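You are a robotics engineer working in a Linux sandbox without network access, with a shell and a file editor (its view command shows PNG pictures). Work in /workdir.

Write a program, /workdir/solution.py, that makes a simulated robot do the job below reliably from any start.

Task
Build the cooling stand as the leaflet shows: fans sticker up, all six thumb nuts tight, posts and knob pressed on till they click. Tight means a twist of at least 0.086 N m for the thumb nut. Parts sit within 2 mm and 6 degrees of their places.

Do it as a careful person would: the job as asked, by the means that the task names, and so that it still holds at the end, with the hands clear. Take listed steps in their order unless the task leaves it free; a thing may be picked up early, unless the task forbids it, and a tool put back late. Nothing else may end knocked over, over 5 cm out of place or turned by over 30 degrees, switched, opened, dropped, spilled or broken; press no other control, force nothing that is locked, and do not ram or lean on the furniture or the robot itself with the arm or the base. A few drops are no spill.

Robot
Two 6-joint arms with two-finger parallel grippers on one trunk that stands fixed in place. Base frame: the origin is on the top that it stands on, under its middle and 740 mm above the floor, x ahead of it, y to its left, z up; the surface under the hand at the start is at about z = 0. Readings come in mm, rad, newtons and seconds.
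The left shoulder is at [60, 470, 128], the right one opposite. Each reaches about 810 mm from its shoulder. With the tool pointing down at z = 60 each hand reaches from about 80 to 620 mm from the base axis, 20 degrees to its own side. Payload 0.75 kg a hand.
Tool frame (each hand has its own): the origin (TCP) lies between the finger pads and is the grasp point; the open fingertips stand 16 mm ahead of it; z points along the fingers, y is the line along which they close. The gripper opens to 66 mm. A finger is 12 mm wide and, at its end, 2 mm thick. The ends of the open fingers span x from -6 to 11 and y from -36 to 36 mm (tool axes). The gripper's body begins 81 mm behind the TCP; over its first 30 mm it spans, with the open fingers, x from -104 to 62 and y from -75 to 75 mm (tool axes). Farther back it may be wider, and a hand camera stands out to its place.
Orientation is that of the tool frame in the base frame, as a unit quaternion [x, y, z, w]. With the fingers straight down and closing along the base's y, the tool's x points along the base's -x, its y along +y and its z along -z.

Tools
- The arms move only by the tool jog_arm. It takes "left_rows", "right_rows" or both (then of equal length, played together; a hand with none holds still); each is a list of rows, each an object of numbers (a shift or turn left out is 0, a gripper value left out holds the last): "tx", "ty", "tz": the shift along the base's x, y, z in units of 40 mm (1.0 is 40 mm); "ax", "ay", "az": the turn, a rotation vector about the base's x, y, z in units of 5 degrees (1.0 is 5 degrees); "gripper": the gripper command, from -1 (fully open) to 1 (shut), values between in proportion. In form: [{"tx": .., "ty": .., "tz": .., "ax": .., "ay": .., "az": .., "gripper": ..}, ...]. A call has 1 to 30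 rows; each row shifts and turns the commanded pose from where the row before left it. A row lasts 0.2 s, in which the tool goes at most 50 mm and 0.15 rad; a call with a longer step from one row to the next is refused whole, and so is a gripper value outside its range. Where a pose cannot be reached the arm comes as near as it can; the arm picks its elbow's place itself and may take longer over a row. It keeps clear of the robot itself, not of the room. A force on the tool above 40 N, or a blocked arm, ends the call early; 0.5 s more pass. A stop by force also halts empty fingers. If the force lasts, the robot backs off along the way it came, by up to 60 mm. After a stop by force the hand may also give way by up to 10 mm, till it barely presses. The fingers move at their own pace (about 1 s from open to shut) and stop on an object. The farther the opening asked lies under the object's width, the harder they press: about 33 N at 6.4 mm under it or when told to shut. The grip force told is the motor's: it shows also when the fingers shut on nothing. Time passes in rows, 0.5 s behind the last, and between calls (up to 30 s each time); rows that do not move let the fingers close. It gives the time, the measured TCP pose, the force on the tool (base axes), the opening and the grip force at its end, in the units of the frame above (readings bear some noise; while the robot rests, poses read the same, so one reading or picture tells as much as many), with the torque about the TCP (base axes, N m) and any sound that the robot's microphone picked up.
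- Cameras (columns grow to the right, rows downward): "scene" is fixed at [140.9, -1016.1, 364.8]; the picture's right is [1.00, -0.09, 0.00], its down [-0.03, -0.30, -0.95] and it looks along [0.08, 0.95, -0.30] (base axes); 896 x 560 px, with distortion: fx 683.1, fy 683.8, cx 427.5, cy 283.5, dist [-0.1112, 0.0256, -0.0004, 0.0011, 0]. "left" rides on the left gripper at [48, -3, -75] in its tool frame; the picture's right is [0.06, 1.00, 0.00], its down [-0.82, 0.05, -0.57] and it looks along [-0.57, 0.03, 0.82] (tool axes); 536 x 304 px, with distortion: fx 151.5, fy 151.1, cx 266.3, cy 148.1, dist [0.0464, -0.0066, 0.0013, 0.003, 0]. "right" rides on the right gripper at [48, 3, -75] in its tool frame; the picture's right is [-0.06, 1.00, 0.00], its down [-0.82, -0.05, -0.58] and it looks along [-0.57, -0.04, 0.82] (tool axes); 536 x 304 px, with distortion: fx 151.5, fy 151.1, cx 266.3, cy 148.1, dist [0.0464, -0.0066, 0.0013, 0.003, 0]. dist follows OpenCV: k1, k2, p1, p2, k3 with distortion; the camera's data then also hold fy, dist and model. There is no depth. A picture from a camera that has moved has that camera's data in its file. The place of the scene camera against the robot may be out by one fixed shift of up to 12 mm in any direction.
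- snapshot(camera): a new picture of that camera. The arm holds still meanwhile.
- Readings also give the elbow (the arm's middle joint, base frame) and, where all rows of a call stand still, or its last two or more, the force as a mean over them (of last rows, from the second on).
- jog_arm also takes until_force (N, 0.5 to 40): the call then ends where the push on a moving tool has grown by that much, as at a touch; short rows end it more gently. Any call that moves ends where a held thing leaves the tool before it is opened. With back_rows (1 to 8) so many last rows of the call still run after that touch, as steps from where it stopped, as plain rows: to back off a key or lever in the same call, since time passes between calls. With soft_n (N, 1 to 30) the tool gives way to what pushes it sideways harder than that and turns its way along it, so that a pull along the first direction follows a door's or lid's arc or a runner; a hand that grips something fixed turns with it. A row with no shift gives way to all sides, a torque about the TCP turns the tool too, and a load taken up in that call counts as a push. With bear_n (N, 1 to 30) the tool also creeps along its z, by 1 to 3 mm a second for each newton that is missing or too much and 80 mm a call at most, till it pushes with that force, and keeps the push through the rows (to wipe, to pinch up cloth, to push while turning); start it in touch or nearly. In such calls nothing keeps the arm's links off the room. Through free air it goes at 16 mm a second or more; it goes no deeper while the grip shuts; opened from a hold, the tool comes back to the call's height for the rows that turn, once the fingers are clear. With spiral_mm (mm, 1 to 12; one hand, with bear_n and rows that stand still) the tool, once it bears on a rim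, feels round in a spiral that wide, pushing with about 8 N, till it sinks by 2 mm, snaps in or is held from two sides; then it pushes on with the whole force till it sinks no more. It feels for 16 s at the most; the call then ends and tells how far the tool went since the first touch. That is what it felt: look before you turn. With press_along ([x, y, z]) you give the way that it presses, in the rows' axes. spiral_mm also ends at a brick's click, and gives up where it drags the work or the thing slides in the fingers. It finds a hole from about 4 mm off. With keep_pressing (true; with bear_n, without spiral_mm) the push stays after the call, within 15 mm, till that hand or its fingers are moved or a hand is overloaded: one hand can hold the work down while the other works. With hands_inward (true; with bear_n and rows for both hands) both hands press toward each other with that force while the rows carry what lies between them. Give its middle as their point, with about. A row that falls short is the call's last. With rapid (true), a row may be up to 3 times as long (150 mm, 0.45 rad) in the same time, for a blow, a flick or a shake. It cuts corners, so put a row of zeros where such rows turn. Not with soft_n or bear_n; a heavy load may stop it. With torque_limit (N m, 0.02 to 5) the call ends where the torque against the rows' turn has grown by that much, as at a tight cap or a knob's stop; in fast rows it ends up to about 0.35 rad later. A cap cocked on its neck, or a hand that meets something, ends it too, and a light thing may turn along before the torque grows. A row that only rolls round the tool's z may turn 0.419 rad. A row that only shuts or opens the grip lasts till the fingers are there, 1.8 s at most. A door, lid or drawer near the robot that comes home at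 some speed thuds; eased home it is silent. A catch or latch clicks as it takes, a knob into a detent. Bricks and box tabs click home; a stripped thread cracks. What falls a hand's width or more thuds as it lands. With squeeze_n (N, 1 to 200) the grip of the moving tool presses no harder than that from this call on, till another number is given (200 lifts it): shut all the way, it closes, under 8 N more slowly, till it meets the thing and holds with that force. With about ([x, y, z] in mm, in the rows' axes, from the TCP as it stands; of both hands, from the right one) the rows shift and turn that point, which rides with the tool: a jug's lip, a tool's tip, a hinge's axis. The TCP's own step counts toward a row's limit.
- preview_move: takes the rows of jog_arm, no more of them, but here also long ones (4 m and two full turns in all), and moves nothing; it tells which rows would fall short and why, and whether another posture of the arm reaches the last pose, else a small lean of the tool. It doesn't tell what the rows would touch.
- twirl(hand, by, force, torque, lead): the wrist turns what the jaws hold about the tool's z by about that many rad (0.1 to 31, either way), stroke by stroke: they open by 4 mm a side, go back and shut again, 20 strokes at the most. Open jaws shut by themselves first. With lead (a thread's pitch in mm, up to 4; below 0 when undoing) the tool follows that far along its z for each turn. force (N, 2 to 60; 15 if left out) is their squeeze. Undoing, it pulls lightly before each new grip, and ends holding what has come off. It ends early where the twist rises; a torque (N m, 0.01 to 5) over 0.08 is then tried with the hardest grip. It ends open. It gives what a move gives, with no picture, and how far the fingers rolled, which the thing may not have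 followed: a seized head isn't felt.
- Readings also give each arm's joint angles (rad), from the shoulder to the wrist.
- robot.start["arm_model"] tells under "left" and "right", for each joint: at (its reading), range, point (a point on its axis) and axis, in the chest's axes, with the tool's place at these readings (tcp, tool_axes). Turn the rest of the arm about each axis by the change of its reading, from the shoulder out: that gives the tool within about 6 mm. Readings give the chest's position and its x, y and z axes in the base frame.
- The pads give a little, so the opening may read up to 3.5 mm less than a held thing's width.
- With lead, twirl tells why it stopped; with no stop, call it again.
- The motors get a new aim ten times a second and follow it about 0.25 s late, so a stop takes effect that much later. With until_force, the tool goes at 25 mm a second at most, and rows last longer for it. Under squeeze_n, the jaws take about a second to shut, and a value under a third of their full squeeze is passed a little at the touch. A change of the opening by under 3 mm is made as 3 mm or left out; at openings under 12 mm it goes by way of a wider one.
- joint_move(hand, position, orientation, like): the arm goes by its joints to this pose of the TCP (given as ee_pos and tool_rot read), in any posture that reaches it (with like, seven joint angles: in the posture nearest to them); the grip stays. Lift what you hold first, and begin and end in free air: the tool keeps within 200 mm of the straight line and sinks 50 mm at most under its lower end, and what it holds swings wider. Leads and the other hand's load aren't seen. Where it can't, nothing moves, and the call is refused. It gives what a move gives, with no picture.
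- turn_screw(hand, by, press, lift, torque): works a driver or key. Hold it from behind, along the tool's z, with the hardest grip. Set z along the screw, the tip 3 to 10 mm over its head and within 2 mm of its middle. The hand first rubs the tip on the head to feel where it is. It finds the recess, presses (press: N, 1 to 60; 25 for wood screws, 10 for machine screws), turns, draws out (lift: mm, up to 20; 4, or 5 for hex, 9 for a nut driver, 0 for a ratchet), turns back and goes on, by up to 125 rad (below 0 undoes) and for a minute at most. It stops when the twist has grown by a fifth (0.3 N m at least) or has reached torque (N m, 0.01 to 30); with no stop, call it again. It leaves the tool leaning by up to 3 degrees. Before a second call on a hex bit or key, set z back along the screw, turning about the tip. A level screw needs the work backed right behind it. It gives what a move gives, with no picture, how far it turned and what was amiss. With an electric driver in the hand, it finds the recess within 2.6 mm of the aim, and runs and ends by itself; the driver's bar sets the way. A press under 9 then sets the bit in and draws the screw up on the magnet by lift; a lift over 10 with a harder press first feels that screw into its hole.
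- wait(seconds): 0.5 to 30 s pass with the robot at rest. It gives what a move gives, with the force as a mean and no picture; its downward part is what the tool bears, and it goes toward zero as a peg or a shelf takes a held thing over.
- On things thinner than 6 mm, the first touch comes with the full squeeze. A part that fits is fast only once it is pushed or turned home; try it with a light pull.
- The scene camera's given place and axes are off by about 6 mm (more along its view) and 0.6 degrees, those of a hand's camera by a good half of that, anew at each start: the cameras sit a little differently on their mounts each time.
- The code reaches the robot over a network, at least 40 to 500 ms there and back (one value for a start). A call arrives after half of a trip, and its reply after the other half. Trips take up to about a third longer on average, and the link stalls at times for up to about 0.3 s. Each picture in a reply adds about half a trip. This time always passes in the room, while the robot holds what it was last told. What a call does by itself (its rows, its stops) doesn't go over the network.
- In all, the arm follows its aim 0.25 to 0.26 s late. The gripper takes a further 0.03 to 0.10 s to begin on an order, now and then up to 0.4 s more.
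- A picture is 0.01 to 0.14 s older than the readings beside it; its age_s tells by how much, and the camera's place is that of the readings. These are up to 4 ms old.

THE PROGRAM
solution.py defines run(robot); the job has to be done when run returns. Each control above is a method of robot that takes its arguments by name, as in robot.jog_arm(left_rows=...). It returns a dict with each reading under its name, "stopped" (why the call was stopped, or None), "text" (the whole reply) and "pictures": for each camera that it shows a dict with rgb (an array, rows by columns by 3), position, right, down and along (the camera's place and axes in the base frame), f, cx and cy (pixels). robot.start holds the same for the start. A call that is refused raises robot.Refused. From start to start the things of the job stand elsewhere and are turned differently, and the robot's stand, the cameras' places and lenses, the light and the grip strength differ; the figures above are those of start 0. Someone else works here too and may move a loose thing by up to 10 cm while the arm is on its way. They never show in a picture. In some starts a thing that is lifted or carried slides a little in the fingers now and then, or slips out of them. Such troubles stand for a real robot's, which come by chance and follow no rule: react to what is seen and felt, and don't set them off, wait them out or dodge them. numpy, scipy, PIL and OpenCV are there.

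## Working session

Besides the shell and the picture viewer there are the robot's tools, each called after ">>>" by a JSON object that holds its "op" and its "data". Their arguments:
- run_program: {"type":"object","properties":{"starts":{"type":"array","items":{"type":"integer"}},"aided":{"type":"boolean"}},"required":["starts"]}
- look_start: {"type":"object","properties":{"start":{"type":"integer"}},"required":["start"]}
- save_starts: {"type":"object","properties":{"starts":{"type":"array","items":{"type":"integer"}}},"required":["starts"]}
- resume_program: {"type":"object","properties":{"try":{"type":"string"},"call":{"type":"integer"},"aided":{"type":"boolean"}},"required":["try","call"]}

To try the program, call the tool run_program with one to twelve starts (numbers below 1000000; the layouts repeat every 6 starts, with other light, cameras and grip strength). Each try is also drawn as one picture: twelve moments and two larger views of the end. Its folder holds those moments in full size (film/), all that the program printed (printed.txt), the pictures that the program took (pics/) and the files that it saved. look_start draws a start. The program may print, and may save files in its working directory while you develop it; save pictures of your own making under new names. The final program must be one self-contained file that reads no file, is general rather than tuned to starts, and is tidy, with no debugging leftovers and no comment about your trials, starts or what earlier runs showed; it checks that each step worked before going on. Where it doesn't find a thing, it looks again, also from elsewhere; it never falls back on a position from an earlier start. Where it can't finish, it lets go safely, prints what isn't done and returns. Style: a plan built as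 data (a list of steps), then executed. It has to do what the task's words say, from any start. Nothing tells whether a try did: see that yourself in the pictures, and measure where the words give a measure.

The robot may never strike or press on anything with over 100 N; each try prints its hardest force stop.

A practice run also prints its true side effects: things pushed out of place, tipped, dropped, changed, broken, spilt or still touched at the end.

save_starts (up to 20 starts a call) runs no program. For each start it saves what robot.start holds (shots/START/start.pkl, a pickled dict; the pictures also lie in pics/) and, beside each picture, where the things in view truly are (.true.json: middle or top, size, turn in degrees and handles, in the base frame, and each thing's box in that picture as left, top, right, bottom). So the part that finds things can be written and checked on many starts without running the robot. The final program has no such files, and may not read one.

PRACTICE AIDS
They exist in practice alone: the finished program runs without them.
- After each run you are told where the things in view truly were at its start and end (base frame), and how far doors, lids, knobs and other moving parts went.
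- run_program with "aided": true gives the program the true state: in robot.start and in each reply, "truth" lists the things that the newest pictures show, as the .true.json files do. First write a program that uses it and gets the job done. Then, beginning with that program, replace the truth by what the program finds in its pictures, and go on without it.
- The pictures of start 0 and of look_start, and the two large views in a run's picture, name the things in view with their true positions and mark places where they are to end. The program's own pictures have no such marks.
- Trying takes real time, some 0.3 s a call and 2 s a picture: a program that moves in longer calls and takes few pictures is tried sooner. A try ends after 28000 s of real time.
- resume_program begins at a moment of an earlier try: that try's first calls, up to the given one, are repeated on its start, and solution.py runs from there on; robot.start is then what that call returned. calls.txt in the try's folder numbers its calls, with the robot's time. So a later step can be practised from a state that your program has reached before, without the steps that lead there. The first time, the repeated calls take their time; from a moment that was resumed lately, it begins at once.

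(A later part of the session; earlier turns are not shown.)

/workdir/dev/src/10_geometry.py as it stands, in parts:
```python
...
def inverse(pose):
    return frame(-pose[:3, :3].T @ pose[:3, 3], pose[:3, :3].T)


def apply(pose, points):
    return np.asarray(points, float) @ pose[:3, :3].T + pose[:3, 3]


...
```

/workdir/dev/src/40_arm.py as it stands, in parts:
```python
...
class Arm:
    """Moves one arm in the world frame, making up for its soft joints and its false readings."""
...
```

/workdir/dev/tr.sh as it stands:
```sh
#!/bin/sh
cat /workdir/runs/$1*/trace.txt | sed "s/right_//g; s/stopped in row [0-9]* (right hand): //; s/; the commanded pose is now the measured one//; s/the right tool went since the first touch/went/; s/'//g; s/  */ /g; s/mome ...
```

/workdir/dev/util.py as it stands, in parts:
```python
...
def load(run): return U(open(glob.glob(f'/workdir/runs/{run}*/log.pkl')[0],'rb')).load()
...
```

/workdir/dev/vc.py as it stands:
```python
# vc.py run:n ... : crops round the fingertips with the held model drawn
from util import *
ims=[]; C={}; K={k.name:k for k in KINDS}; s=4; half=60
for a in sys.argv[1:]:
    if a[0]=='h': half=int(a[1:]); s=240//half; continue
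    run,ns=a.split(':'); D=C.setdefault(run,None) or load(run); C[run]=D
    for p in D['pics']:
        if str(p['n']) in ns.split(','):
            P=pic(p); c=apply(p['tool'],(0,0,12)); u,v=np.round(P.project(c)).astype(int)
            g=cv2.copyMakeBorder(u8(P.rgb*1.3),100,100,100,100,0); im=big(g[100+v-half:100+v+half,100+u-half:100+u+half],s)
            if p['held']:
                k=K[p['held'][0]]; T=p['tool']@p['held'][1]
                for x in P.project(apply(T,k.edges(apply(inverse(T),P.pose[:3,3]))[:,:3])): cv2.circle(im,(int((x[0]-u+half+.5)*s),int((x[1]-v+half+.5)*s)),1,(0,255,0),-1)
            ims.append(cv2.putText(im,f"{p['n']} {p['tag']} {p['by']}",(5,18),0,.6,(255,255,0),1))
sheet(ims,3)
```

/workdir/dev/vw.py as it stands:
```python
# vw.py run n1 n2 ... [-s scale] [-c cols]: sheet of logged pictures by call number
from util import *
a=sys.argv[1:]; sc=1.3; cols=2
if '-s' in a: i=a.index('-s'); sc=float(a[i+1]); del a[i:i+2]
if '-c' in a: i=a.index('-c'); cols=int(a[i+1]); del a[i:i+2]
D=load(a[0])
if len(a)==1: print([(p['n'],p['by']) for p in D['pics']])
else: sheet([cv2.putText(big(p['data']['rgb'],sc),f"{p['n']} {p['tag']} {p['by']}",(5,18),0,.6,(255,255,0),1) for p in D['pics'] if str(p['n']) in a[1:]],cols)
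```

```bash
cd /workdir/dev; ./tr.sh 016_start0 | tail -50; echo; ./tr.sh 016_start8 | tail -50; ls ../runs/016_start0 ../start0/pics
```

```text
[0, 0, 0, 0, 0, 0] moved [-1. -0. -1. 1. 3. -1.] e [ 1. -6. -11. 1. 3. 1.] tau [-0.18 -2.19 -3.06 -0.01 -0.75 0.04] F [-2.83 -4.66 -5.64] [ 228.2 -143.2 44.1]
[0, 15, 0, 0, 0, 0] moved [ 0. -0. -1. 0. 2. -0.] e [ 0. 8. -10. 2. 4. 0.] tau [ 0.15 0.42 0.59 -0.04 -0.1 -0.03] F [0.92 1.07 1.85] [ 228.4 -142.8 44.2]
[0, 30, 0, 0, 0, 0] moved [ 0. 6. -1. -0. 2. 0.] e [ 0. 17. -11. 2. 4. -0.] tau [ 0.13 0.9 -0.32 0.06 -0.76 0.03] F [-0.88 -2.64 3.66] [ 228. -143.5 41.8]
[0, 30, 15, 0, 0, 0] moved [ 0. 6. -0. -0. 1. 2.] e [-0. 17. 4. 2. 5. -2.] tau [ 0.38 3.82 5.36 -0.06 1.5 -0.09] F [5. 8.01 9.19] [ 227.9 -143.6 41.6]
[0, 45, 25, 0, 0, 0] moved [-0. 2. 5. 1. -6. 1.] e [ 1. 36. 9. 1. 12. -1.] tau [ 0.32 7.72 8.17 0.09 1.96 -0.06] F [ 4.95 8.08 18.6 ] [ 227.8 -143.7 41.7]
[0, 60, 35, 0, 0, 0] moved [-0. 2. 5. 1. -6. 1.] e [ 1. 51. 19. 1. 12. -1.] tau [ 0.48 10.31 10.04 0.03 1.96 -0.1 ] F [ 5.45 8.36 25.8 ] [ 227.8 -143.7 41.7]

[0, 0, 0, 0, 0, 0] moved [-0. 0. -1. 0. 1. 3.] e [ -3. 4. -14. -2. 2. -2.] tau [-0.32 -0.75 -0.97 -0.08 -0.14 0.01] F [-1.48 -1.18 -2.18] [ 214.3 -138. 43.7]
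[0, 15, 0, 0, 0, 0] moved [-1. 0. -2. 0. 1. 2.] e [ -2. 19. -13. -2. 2. -2.] tau [-0.36 0.92 -0.19 -0.11 -0.67 0. ] F [-1.91 -1.8 3.56] [ 214.5 -138. 43.7]
[0, 30, 0, 0, 0, 0] moved [-0. 3. -4. -1. 4. 3.] e [ -3. 32. -11. -1. -1. -2.] tau [-0.33 3.29 -1.36 -0.09 -2.04 0.01] F [ -5.85 -10.5 10.78] [ 214.6 -138. 43.4]
[0, 30, 15, 0, 0, 0] moved [-2. 2. -2. -1. 3. 2.] e [-1. 32. 3. -1. -0. -1.] tau [ 0.08 7.46 7.46 -0.08 1.17 -0.04] F [ 3.57 7.37 19.73] [ 214.9 -138.4 43.3]
[0, 45, 25, 0, 0, 0] moved [-2. -1. 1. -1. -2. 2.] e [-1. 50. 9. -1. 5. -1.] tau [-0.11 11.37 11.26 0.08 1.96 0.02] F [ 4.76 10.76 29.44] [ 215. -138.5 43.4]
../runs/016_start0:
calls.txt
film
film.png
log.pkl
pics
printed.txt
solution.py
trace.txt

../start0/pics:
000_left.json
000_left.png
000_right.json
000_right.png
000_scene.json
000_scene.png
```

```bash
cd /workdir/dev; ./tr.sh 015_start1 | cut -c1-260 | tail -75; python3 vw.py 015_start1; cat ../runs/015_start1/printed.txt | tail -30 | cut -c1-300
```

```text
 settle 432 0.79 dz -0.18 lean [ 0.23 -0.1 0.27]
 grip 433 0 -> 13.6 28.0 tool [ 371.75 -242.73 19.26]
 support 0.54 7.0
 measure 436 held [ 2.43 0.27 7.25 -0.01 0.19 -0. ] base [ 253.09 -206.45 27.89 -0.01 -0.01 -87.33]
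 settle 437 0.39 dz -0.65 lean [-0.12 0.01 0.04]
 nut at [ 1.21 0.04 -0.23]
 bear 439 5 {t: 862.6, F: [4.4, 7.2, 6.7], mean force: [2.49, 4.94, 7.19], w: 13.4, gf: 28.3}
 nut at [ 2.85 3.88 -1.6 ]
 twirl 441 [-1.31 -6.45 -7.6 ] {stopped: the grip shut on nothing, t: 881.7, F: [0.4, 1.2, 0.2], mean force: [0.37, 1.4, 0.19], w: 3.4, gf: 14.0, fingers rolled: 3.142, strokes: 2}
 grip 443 30.6 -> 30.2 0.2 tool [ 242.57 -116.45 73.54]
thumb nut 2 445
 grasp right thumb nut [ 362.4 -118.88 12.72] [49.26 0. ]
 settle 453 0.6 dz -1.54 lean [ 0.22 0.39 -0.34]
 settle 457 0.31 dz 2.46 lean [ 0.21 0.37 -0.48]
 grip 458 0 -> 13.6 27.8 tool [ 362.07 -119.26 22.26]
 support 0.45 5.0
 measure 461 held [-0.72 0.78 10.26 -0.42 0.08 -0. ] base [ 253.18 -205.73 27.74 -0. -0.01 -87.3 ]
 settle 465 0.34 dz 0.46 lean [-0.11 -0.12 -0.01]
 nut at [ 0.17 -0.42 -1.5 ]
 bear 467 5 {t: 925.4, F: [2.3, 1.7, 16.7], mean force: [1.11, 1.33, 8.14], w: 13.4, gf: 28.1}
 nut at [-0.07 0.31 -4.38]
 twirl 469 [ 4.1 1.83 -14.29] {t: 1010.9, F: [0.6, 1.1, 0.4], mean force: [0.34, 1.17, 0.76], w: 65.7, gf: 0.1, fingers rolled: 6.248, strokes: 8}
 twirl 471 [ 2.14 3.34 -14.1 ] {stopped: the arm has no room for the strokes, t: 1055.4, F: [-3.2, 2.3, 1.0], w: 13.3, gf: 13.7, fingers rolled: 0.332, strokes: 3}
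 grip 473 30.6 -> 30.1 0.0 tool [ 290.84 -148.91 70. ]
post 1 475
 grasp right post [ 258.92 -513.57 47.91] [-12.35 0. ]
 settle 483 0.53 dz -0.54 lean [0.09 0.17 0.43]
 settle 487 0.65 dz 0.29 lean [ 0.2 0.16 -0.3 ]
 grip 488 0 -> 20.6 27.8 tool [ 259.38 -514.31 44.32]
 support 0.9 26.0
 measure 491 held [ 1.05 0.57 -3.68 -0.27 0.07 -0. ] base [ 253.07 -206.33 27.5 -0.01 -0.06 -87.3 ]
 settle 492 0.49 dz 0.56 lean [-0.01 -0.16 0.16]
 bear 494 5 {t: 1097.2, F: [6.2, 11.8, 11.1], mean force: [4.69, 9.34, 9.4], w: 20.6, gf: 27.8}
 pressed 5 [ 1.2 4.11 -0.83]
 bear 495 15 {t: 1099.4, F: [6.0, 13.9, 18.6], mean force: [6.35, 14.12, 17.44], w: 20.4, gf: 27.3}
 pressed 15 [ 0.93 9.58 -2.91]
 bear 496 22 {t: 1101.7, F: [2.2, 13.9, 24.1], mean force: [3.65, 14.04, 21.95], w: 20.6, gf: 27.9}
 pressed 22 [-0.33 16.18 -8.38]
 bear 497 30 {t: 1103.9, F: [-2.1, 11.7, 30.4], mean force: [0.14, 12.79, 29.06], w: 20.6, gf: 27.5}
 pressed 30 [ -2.21 21.58 -22.88]
 grip 499 36 -> 35.0 0.1 tool [302.2 -62.03 44.65]
post 2 501
 grasp right post [ 442.8 -522.07 47.62] [307.25 0. ]
 settle 509 0.37 dz -0.12 lean [0.13 0.09 0.11]
 settle 510 0.36 dz -0.12 lean [-0.05 0.14 0.1 ]
 grip 511 0 -> 20.4 27.6 tool [ 443.33 -521.3 43.98]
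 support 0.83 24.0
 measure 514 held [ 0.51 0.69 -4.01 0.17 0.01 0. ] base [ 252.93 -210.38 28.02 -0. -0.01 -87.4 ]
 settle 518 0.87 dz -0.17 lean [-0.18 0.27 -0.08]
 bear 520 5 {t: 1143.8, F: [8.5, 3.9, 10.5], mean force: [6.38, 2.19, 11.69], w: 20.4, gf: 27.5}
 pressed 5 [ 1.15 0.74 -0.11]
 bear 521 15 {t: 1146.0, F: [7.9, 0.4, 22.0], mean force: [6.99, 1.44, 18.89], w: 20.6, gf: 28.8}
 pressed 15 [ 6.09 1.66 -2.12]
 bear 522 22 {t: 1148.2, F: [6.3, -2.6, 27.5], mean force: [6.29, -0.86, 25.94], w: 20.7, gf: 27.6}
 pressed 22 [10.81 2.02 -5.43]
 bear 523 30 {t: 1150.5, F: [-0.6, -5.9, 37.7], mean force: [3.8, -4.12, 32.79], w: 20.4, gf: 28.0}
 pressed 30 [ 9.97 0.17 -18.6 ]
 grip 525 36 -> 35.6 0.0 tool [ 312.25 -334.83 47.22]
knob 1 527
 grasp right knob [ 445.4 -114.41 14.54] [177.7 0. ]
 settle 535 0.63 dz -0.29 lean [-0.28 -0.25 0.44]
 settle 537 0.24 dz 1.35 lean [-0.06 -0.16 0.28]
 grip 538 0 -> 20.6 27.6 tool [ 447.03 -115.49 21.43]
 support 0.47 8.0
 measure 541 held [-0.52 0.74 6.43 -0.18 0.05 -0. ] base [ 249.95 -211.68 28.36 0. -0.03 -88.32]
 settle 545 1.79 dz 1.89 lean [-0.17 0.19 0.09]
 bear 547 5 {t: 1191.5, F: [-1.7, 0.1, 10.4], mean force: [-2.28, -0.62, 10.12], w: 20.6, gf: 28.0}
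 pressed 5 [2.39 2.81 2.01]
 bear 548 15 {t: 1193.8, F: [-2.8, 0.6, 20.3], mean force: [-2.21, 0.51, 18.95], w: 20.9, gf: 27.9}
 pressed 15 [2.77 6.05 0.15]
 bear 549 22 {t: 1196.0, F: [-2.7, 5.7, 25.0], mean force: [-3.03, 2.94, 24.91], w: 20.9, gf: 28.5}
 pressed 22 [ 2.41 10.63 -6.12]
 bear 550 30 {stopped: the force on the tool passed its limit at 46 N (the readings are from after the stop), t: 1197.9, F: [1.1, 0.5, 5.6], mean force: [-3.63, 4.21, 29.51], w: 19.9, gf: 27.8, stops so far: 1, the hardest at 46 N, stopped in row 7 (right hand
 pressed 30 [ 2.95 11.09 -15.23]
 grip 552 38 -> 37.9 0.0 tool [ 204.42 -202.2 44.99]
[(428, 'pick'), (436, 'measure'), (440, 'screw_down'), (442, 'screw_down'), (445, 'run'), (451, 'pick'), (461, 'measure'), (468, 'screw_down'), (470, 'screw_down'), (472, 'screw_down'), (475, 'run'), (481, 'pick'), (491, 'measure'), (498, 'press_home'), (501, 'run'), (507, 'pick'), (514, 'measure'), (524, 'press_home'), (527, 'run'), (533, 'pick'), (541, 'measure'), (551, 'press_home'), (554, 'run')]
```

View /workdir/start0/pics/000_scene.png

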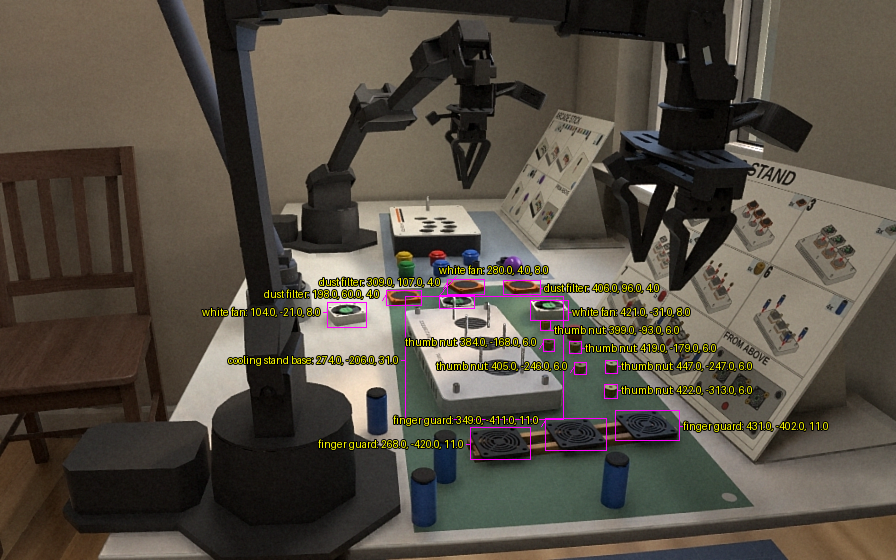

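```bash
cd /workdir; ls v | head -30; ls runs | head -40; cat runs/001*/calls.txt 2>/dev/null | head -30; cat shots/0/pics/000_scene.true.json | head -60
```

```text
a.png
hands.png
leaf.png
scenes.png
002_start0
003_start0
004_start0
005_start0
005_start1
005_start4
006_start2
006_start3
007_start3
008_start20
008_start21
008_start22
008_start23
008_start24
008_start25
009_start20
010_start0
010_start1
011_start1
012_start1
013_start0
013_start1
014_start2
014_start3
014_start4
014_start5
015_start1
016_start0
016_start8
{"time_s": 0.0, "things": [{"name": "cooling stand base", "centre": [274.0, -206.0, 31.0], "size": [290.0, 140.0, 62.0], "yaw": -85.0, "tilt": 0, "foot_top_z": [0.0, 62.0], "box": [405, 296, 563, 419]}, {"name": "dust filter", "centre": [198.0, 60.0, 4.0], "size": [50.0, 50.0, 8.0], "yaw": -81.0, "tilt": 0, "foot_top_z": [0.0, 8.0], "box": [386, 290, 421, 305]}, {"name": "white fan", "centre": [104.0, -21.0, 8.0], "size": [50.0, 50.0, 15.0], "yaw": -71.0, "tilt": 0, "foot_top_z": [0.0, 15.0], "box": [327, 302, 366, 327]}, {"name": "finger guard", "centre": [268.0, -420.0, 11.0], "size": [50.0, 50.0, 3.0], "yaw": -84.0, "tilt": 0, "foot_top_z": [9.0, 12.0], "box": [470, 427, 530, 459]}, {"name": "dust filter", "centre": [309.0, 107.0, 4.0], "size": [50.0, 50.0, 8.0], "yaw": -69.0, "tilt": 0, "foot_top_z": [0.0, 8.0], "box": [447, 279, 484, 294]}, {"name": "white fan", "centre": [280.0, 4.0, 8.0], "size": [50.0, 50.0, 15.0], "yaw": -89.0, "tilt": 0, "foot_top_z": [0.0, 15.0], "box": [439, 295, 474, 308]}, {"name": "finger guard", "centre": [349.0, -411.0, 11.0], "size": [50.0, 50.0, 3.0], "yaw": -84.0, "tilt": 0, "foot_top_z": [9.0, 12.0], "box": [545, 418, 606, 450]}, {"name": "dust filter", "centre": [406.0, 96.0, 4.0], "size": [50.0, 50.0, 8.0], "yaw":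 -80.0, "tilt": 0, "foot_top_z": [0.0, 8.0], "box": [503, 280, 540, 294]}, {"name": "white fan", "centre": [421.0, -31.0, 8.0], "size": [50.0, 50.0, 15.0], "yaw": -92.0, "tilt": 0, "foot_top_z": [0.0, 15.0], "box": [530, 300, 568, 320]}, {"name": "finger guard", "centre": [431.0, -402.0, 11.0], "size": [50.0, 50.0, 3.0], "yaw": -84.0, "tilt": 0, "foot_top_z": [9.0, 12.0], "box": [615, 410, 679, 440]}, {"name": "thumb nut", "centre": [419.0, -179.0, 6.0], "size": [15.0, 14.0, 12.0], "yaw": 127.0, "tilt": 0, "foot_top_z": [0.0, 12.0], "box": [569, 341, 581, 353]}, {"name": "thumb nut", "centre": [399.0, -93.0, 6.0], "size": [15.0, 14.0, 12.0], "yaw": 96.0, "tilt": 0, "foot_top_z": [0.0, 12.0], "box": [540, 320, 550, 330]}, {"name": "thumb nut", "centre": [384.0, -168.0, 6.0], "size": [15.0, 14.0, 12.0], "yaw": 99.0, "tilt": 0, "foot_top_z": [0.0, 12.0], "box": [543, 339, 554, 351]}, {"name": "thumb nut", "centre": [405.0, -246.0, 6.0], "size": [15.0, 14.0, 12.0], "yaw": 80.0, "tilt": 0, "foot_top_z": [0.0, 12.0], "box": [574, 362, 586, 374]}, {"name": "thumb nut", "centre": [447.0, -247.0, 6.0], "size": [15.0, 14.0, 12.0], "yaw": 80.0, "tilt": 0, "foot_top_z": [0.0, 12.0], "box": [605, 360, 617, 373]}, {"name": "thumb nut", "centre": [422.0, -313.0, 6.0], "size": [15.0, 14.0, 12.0], "yaw": 66.0, "tilt": 0, "foot_top_z": [0.0, 12.0], "box": [604, 384, 617, 398]}]}
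```

View /workdir/v/leaf.png

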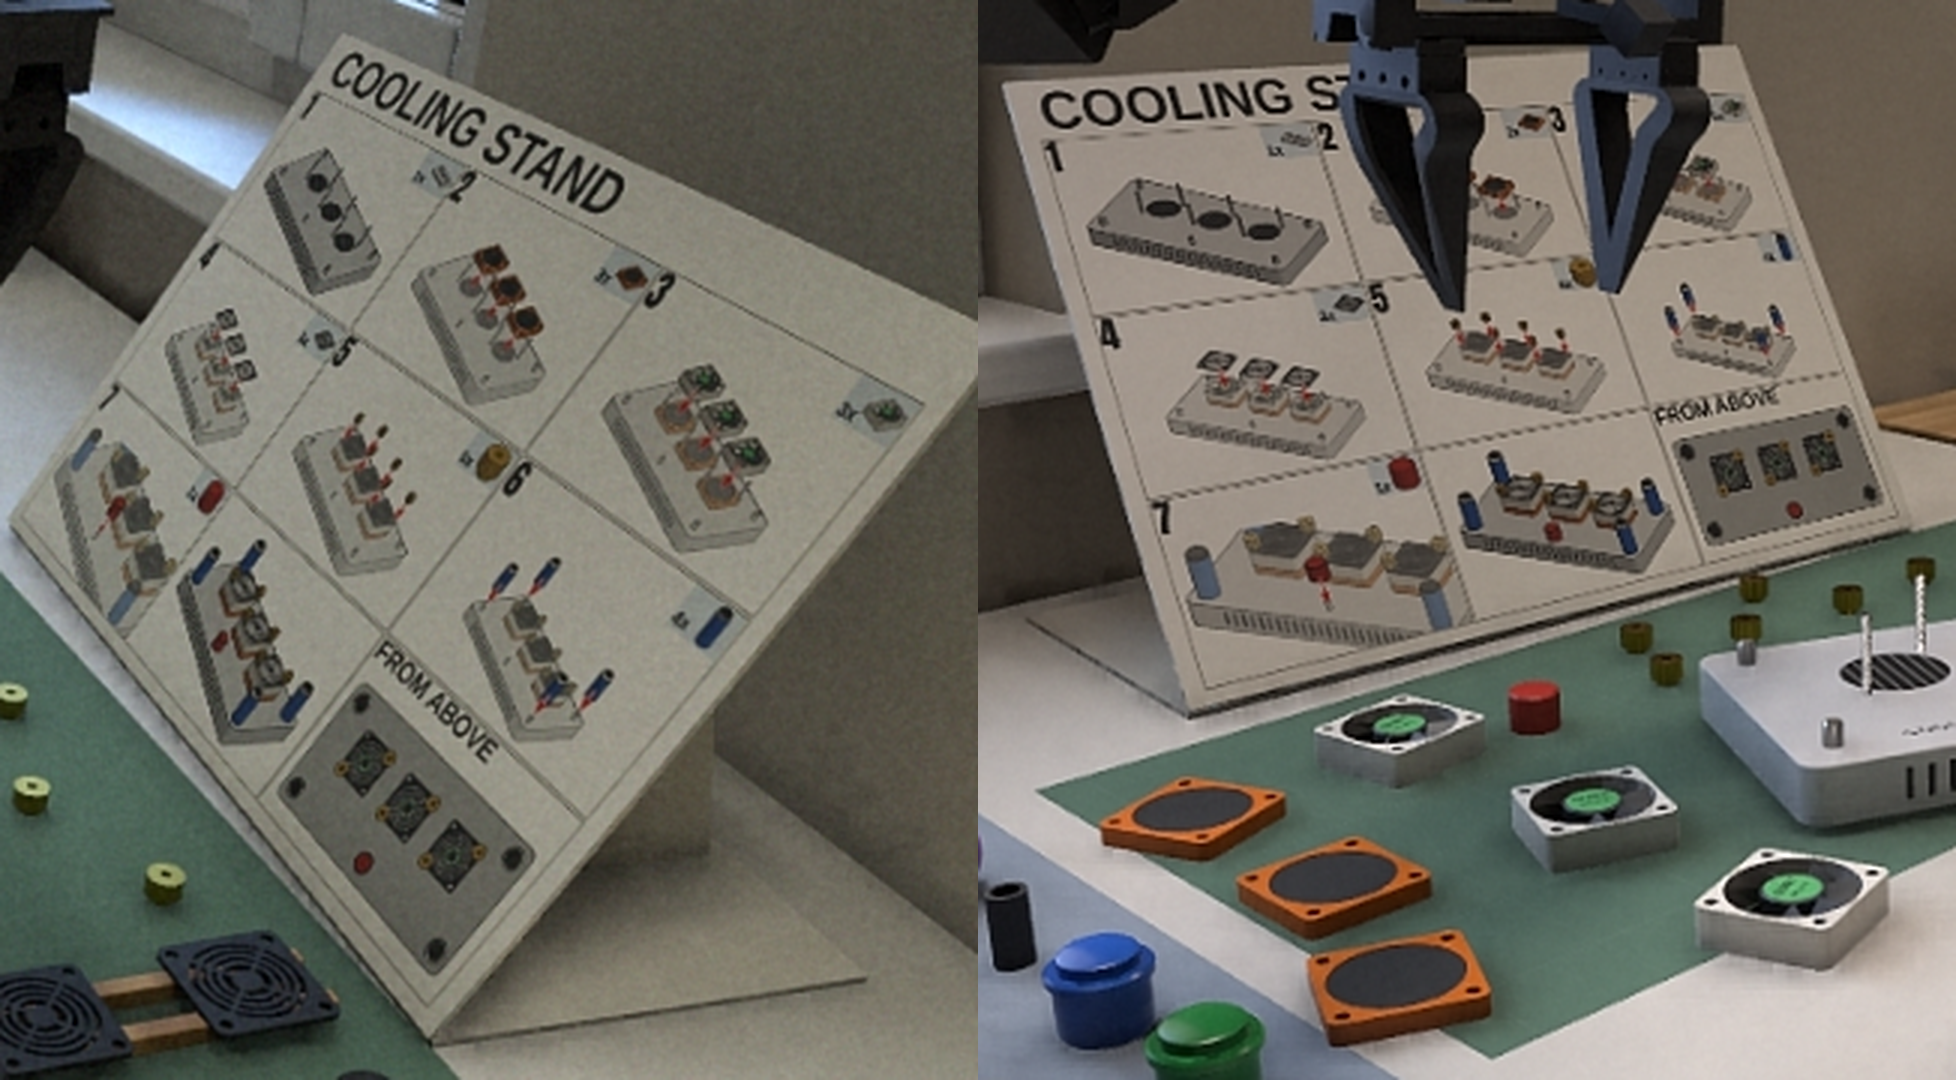

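```bash
cd /workdir/dev; python3 vc.py h40 015_start1:428,436,440,451,461,468,491,498,533,541,551,524
```

```text
(no output)
```

View /workdir/v/a.png

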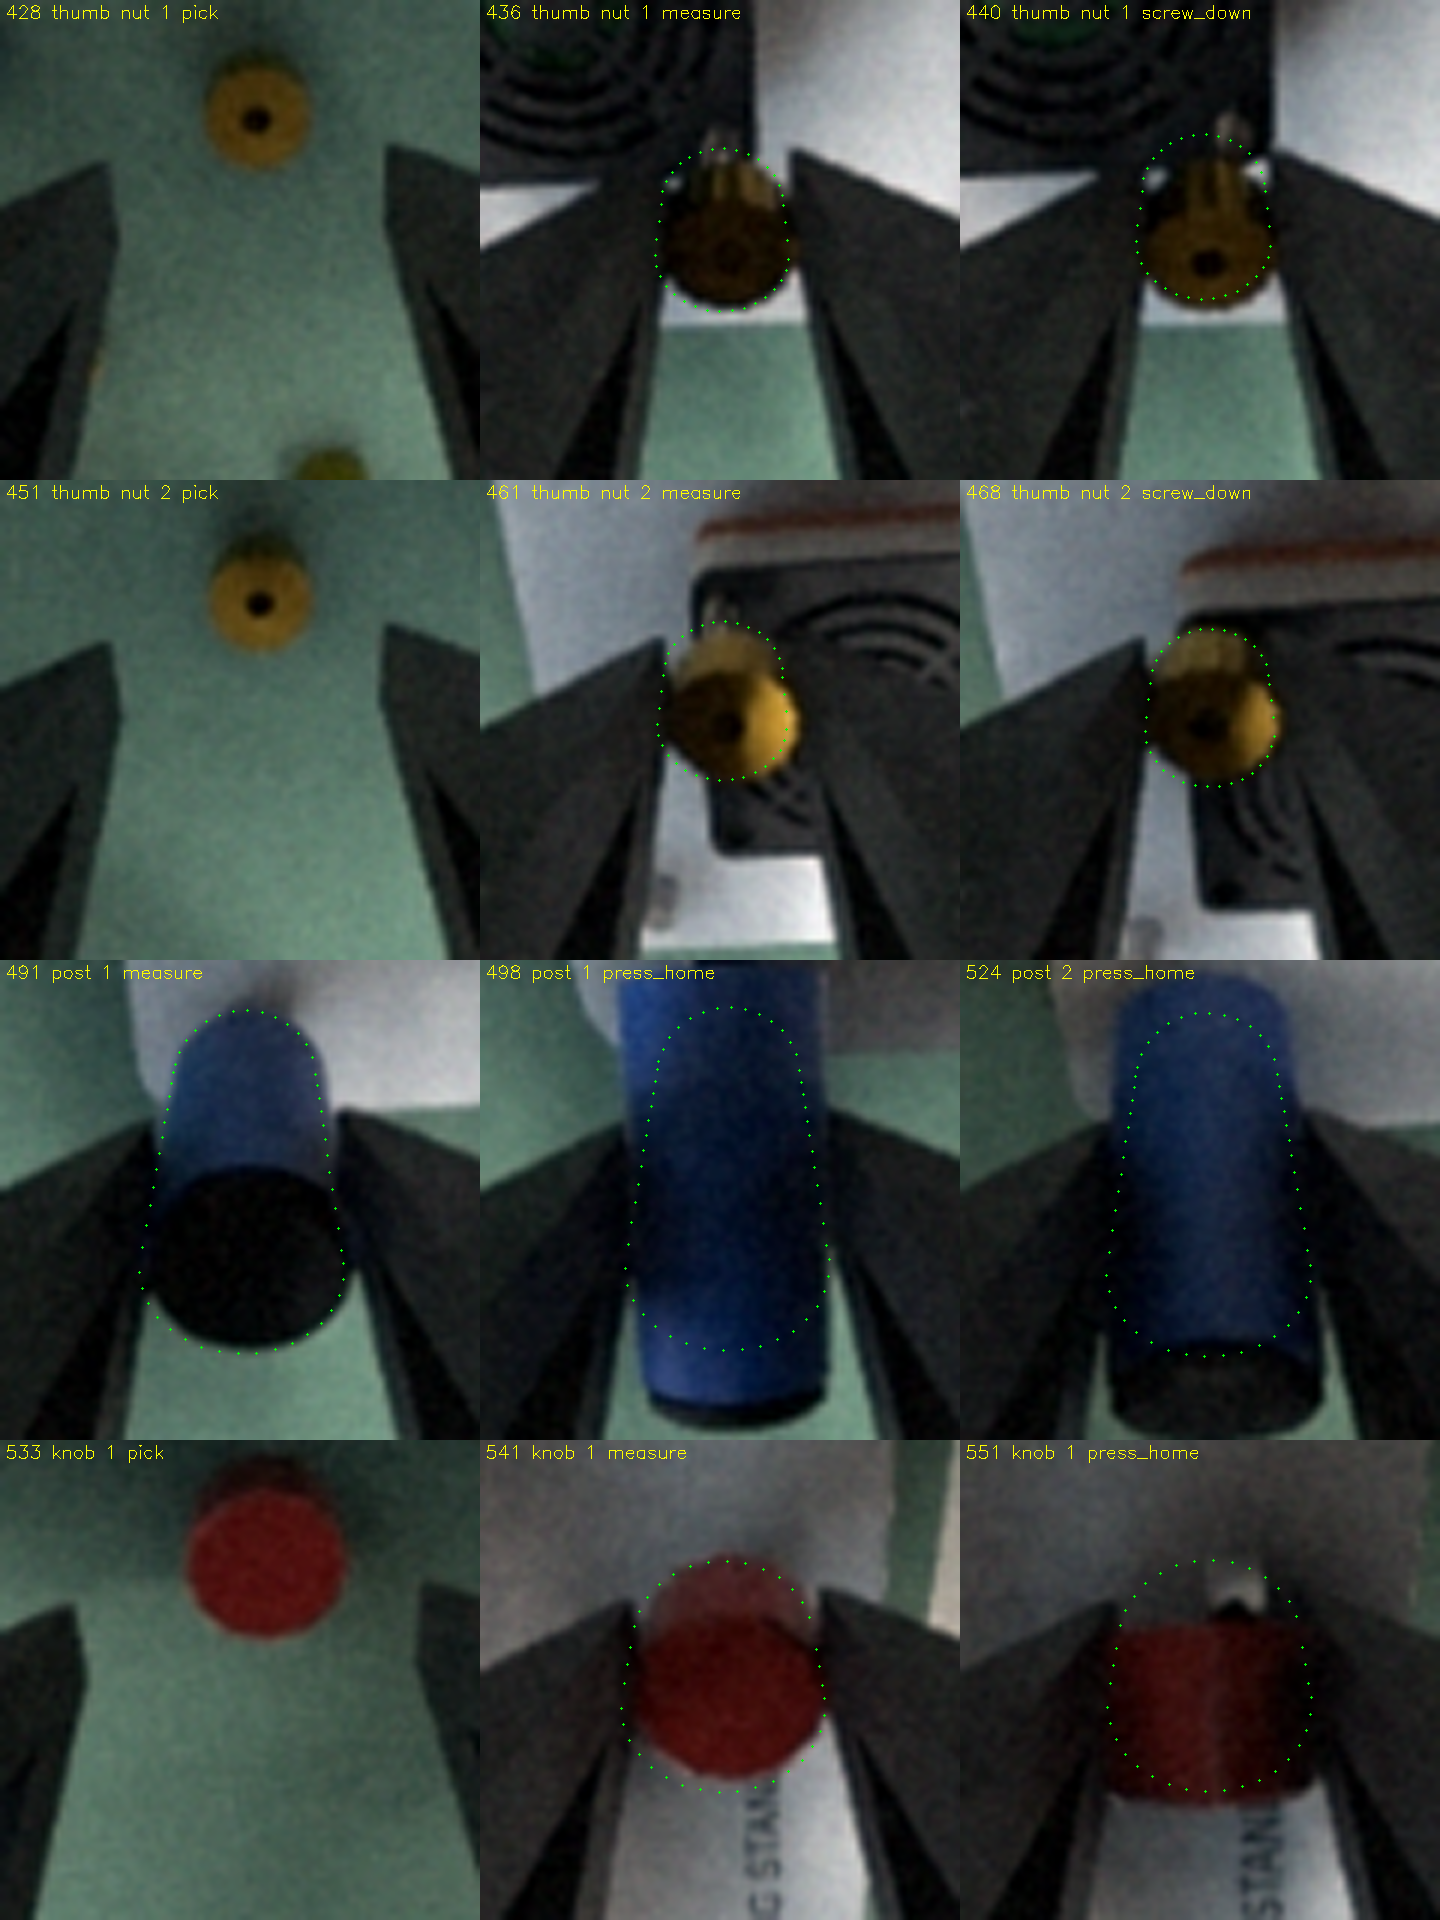

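```bash
cd /workdir/dev
python3 - <<'E'
from util import *
import collections
names=collections.OrderedDict()
for run in ('015_start1','013_start1','014_start2'):
    D=load(run)
    for p in D['pics']:
        for t in p['truth'] or []:
            names.setdefault(t['name'],t)
for n,t in names.items(): print({k:v for k,v in t.items() if k!='box'})
D=load('015_start1')
print([ (e['n'],e['r']['text'][-300:]) for e in D['log'] if e['n'] in (469,)])
class Rb: start=load('013_start1')['start']
a=Arm(Rb,'right'); print(apply(inverse(a.chain.home),a.chain.points[5]), a.chain.home[:3,:3].T@a.chain.axes[5], np.degrees(a.chain.limits).T)
E
./tr.sh 013_start1 | grep measure | cut -c1-80
```

```text
{'name': 'cooling stand base', 'centre': [258.0, -204.0, 31.0], 'size': [290.0, 140.0, 62.0], 'yaw': -87.0, 'tilt': 0, 'foot_top_z': [0.0, 62.0]}
{'name': 'dust filter', 'centre': [274.0, -202.0, 32.0], 'size': [50.0, 50.0, 8.0], 'yaw': 4.0, 'tilt': 0, 'foot_top_z': [28.0, 36.0]}
{'name': 'white fan', 'centre': [269.0, -127.0, 43.0], 'size': [50.0, 50.0, 15.0], 'yaw': -87.0, 'tilt': 0, 'foot_top_z': [36.0, 51.0]}
{'name': 'finger guard', 'centre': [274.0, -202.0, 52.0], 'size': [50.0, 50.0, 3.0], 'yaw': 3.0, 'tilt': 0, 'foot_top_z': [51.0, 54.0]}
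{'name': 'thumb nut', 'centre': [312.0, 1.0, 6.0], 'size': [15.0, 14.0, 12.0], 'yaw': 90.0, 'tilt': 0, 'foot_top_z': [0.0, 12.0]}
[(469, '0, 0.12, -0.09]\nright_gripper_width: 65.7\nright_grip_force: 0.1\nright_joint angles: [0.942, 0.227, 0.0, 1.817, 0.049, 1.044, 3.058]\nright_elbow: [134.0, -369.0, 407.1]\nchest position: [-0.0, -0.0, 128.0]\nchest axes: [[1.0, 0.0, 0.0], [0.0, 1.0, 0.0], [0.0, 0.0, 1.0]]\nfingers rolled: 6.248\nstrokes: 8')]
[  0.01   0.02 -95.  ] [0. 0. 1.] [[-175. -104.    2. -175. -105. -175.]
 [ 175.   70.  178.  175.  126.  175.]]
 measure 85 held [-0.8 0.85 11.16 0.39 -0.03 -0.15] base [ 252.79 -206.62 27.55 
 measure 93 held [-0.78 0.87 11.19 0.37 0.13 -0.09] base [ 252.76 -206.73 27.59 
 bear 102 8 {stopped: it sank and bears again, or is held from two sides, t: 209
 measure 122 held [ 1.43 0.81 13.2 0.27 -15.29 0.32] base [ 253.08 -206.45 27.91
 measure 130 held [ 1.41 0.82 13.21 0.29 -15.24 0.21] base [ 253.07 -206.6 28.12
 bear 139 8 {stopped: it sank and bears again, or is held from two sides, t: 272
 measure 170 held [ 0.71 0.85 12.02 -0. -7.86 -0.12] base [ 253.46 -206.12 28.15
 measure 178 held [ 0.71 0.88 12.05 0.01 -7.74 -0.09] base [ 254.06 -206.17 28.0
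 measure 193 held [ 0.06 0.83 11.94 0.04 -7.83 -0.22] base [ 253.86 -206.19 28.1
 measure 201 held [ 0.06 0.66 11.92 0.07 -7.92 -0.66] base [ 253.46 -206.17 28.2
 bear 204 8 {stopped: it sank and bears again, or is held from two sides, t: 410
 measure 222 held [ 1.71 0.78 5.54 -0.39 0.15 0.13] base [ 253.03 -206.19 27.63 
 measure 230 held [ 1.69 0.81 5.55 -0.38 0.24 0.11] base [ 253.09 -206.19 27.62 
 measure 239 held [ 1.23 0.83 5.56 -0.4 0.34 0.21] base [ 252.82 -206.2 27.64 -0
 measure 243 held [ 1.25 0.89 5.57 -0.42 0.45 0.27] base [ 252.91 -206.2 27.78 -
 bear 252 8 {stopped: it sank and bears again, or is held from two sides, t: 497
 measure 269 held [-1.28 0.77 5.89 0.05 8.08 0.13] base [ 253.08 -206.08 27.76 -
 measure 277 held [-1.27 0.78 5.9 0.05 8.14 0.18] base [ 253. -206.44 27.7 -0.03
 measure 292 held [-1.58 0.78 5.92 0.02 7.92 0.03] base [ 253.1 -206.1 27.93 -0.
 measure 296 held [-1.57 0.8 5.9 -0.02 7.75 -0.01] base [ 253.11 -207. 27.94 -0.
 measure 320 held [-0.49 0.83 5.45 0.15 -0.03 -0.07] base [ 254.53 -206.3 28.22 
 measure 328 held [-0.53 0.82 5.46 0.15 0. -0.02] base [ 253.43 -206.18 27.96 0.
 measure 350 held [ 0.77 0.87 10.18 0.06 -0.11 0.08] base [ 253.05 -206.27 27.61
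 measure 355 held [ 0.86 0.92 10.19 0.06 -0.08 0.09] base [ 253.02 -206.1 27.34 
 measure 374 held [-1.11 0.91 10.24 -0.19 0.02 -0.32] base [ 253.26 -206.14 27.9
 measure 382 held [-1.11 0.91 10.26 -0.2 0.12 -0.4 ] base [ 253.27 -206.7 27.86 
 bear 391 8 {stopped: it sank and bears again, or is held from two sides, t: 782
 measure 410 held [-0.39 1.02 10.32 0.01 8.34 -0.64] base [ 253.69 -206.32 28.01
 measure 417 held [-0.25 1.15 10.31 0.06 8.4 -0.21] base [ 253.7 -206.46 28. -0.
 bear 420 8 {stopped: it sank and bears again, or is held from two sides, t: 831
 measure 445 held [0.85 0.73 7.34 0.1 0.22 0. ] base [ 252.85 -206.5 27.73 -0.02
```

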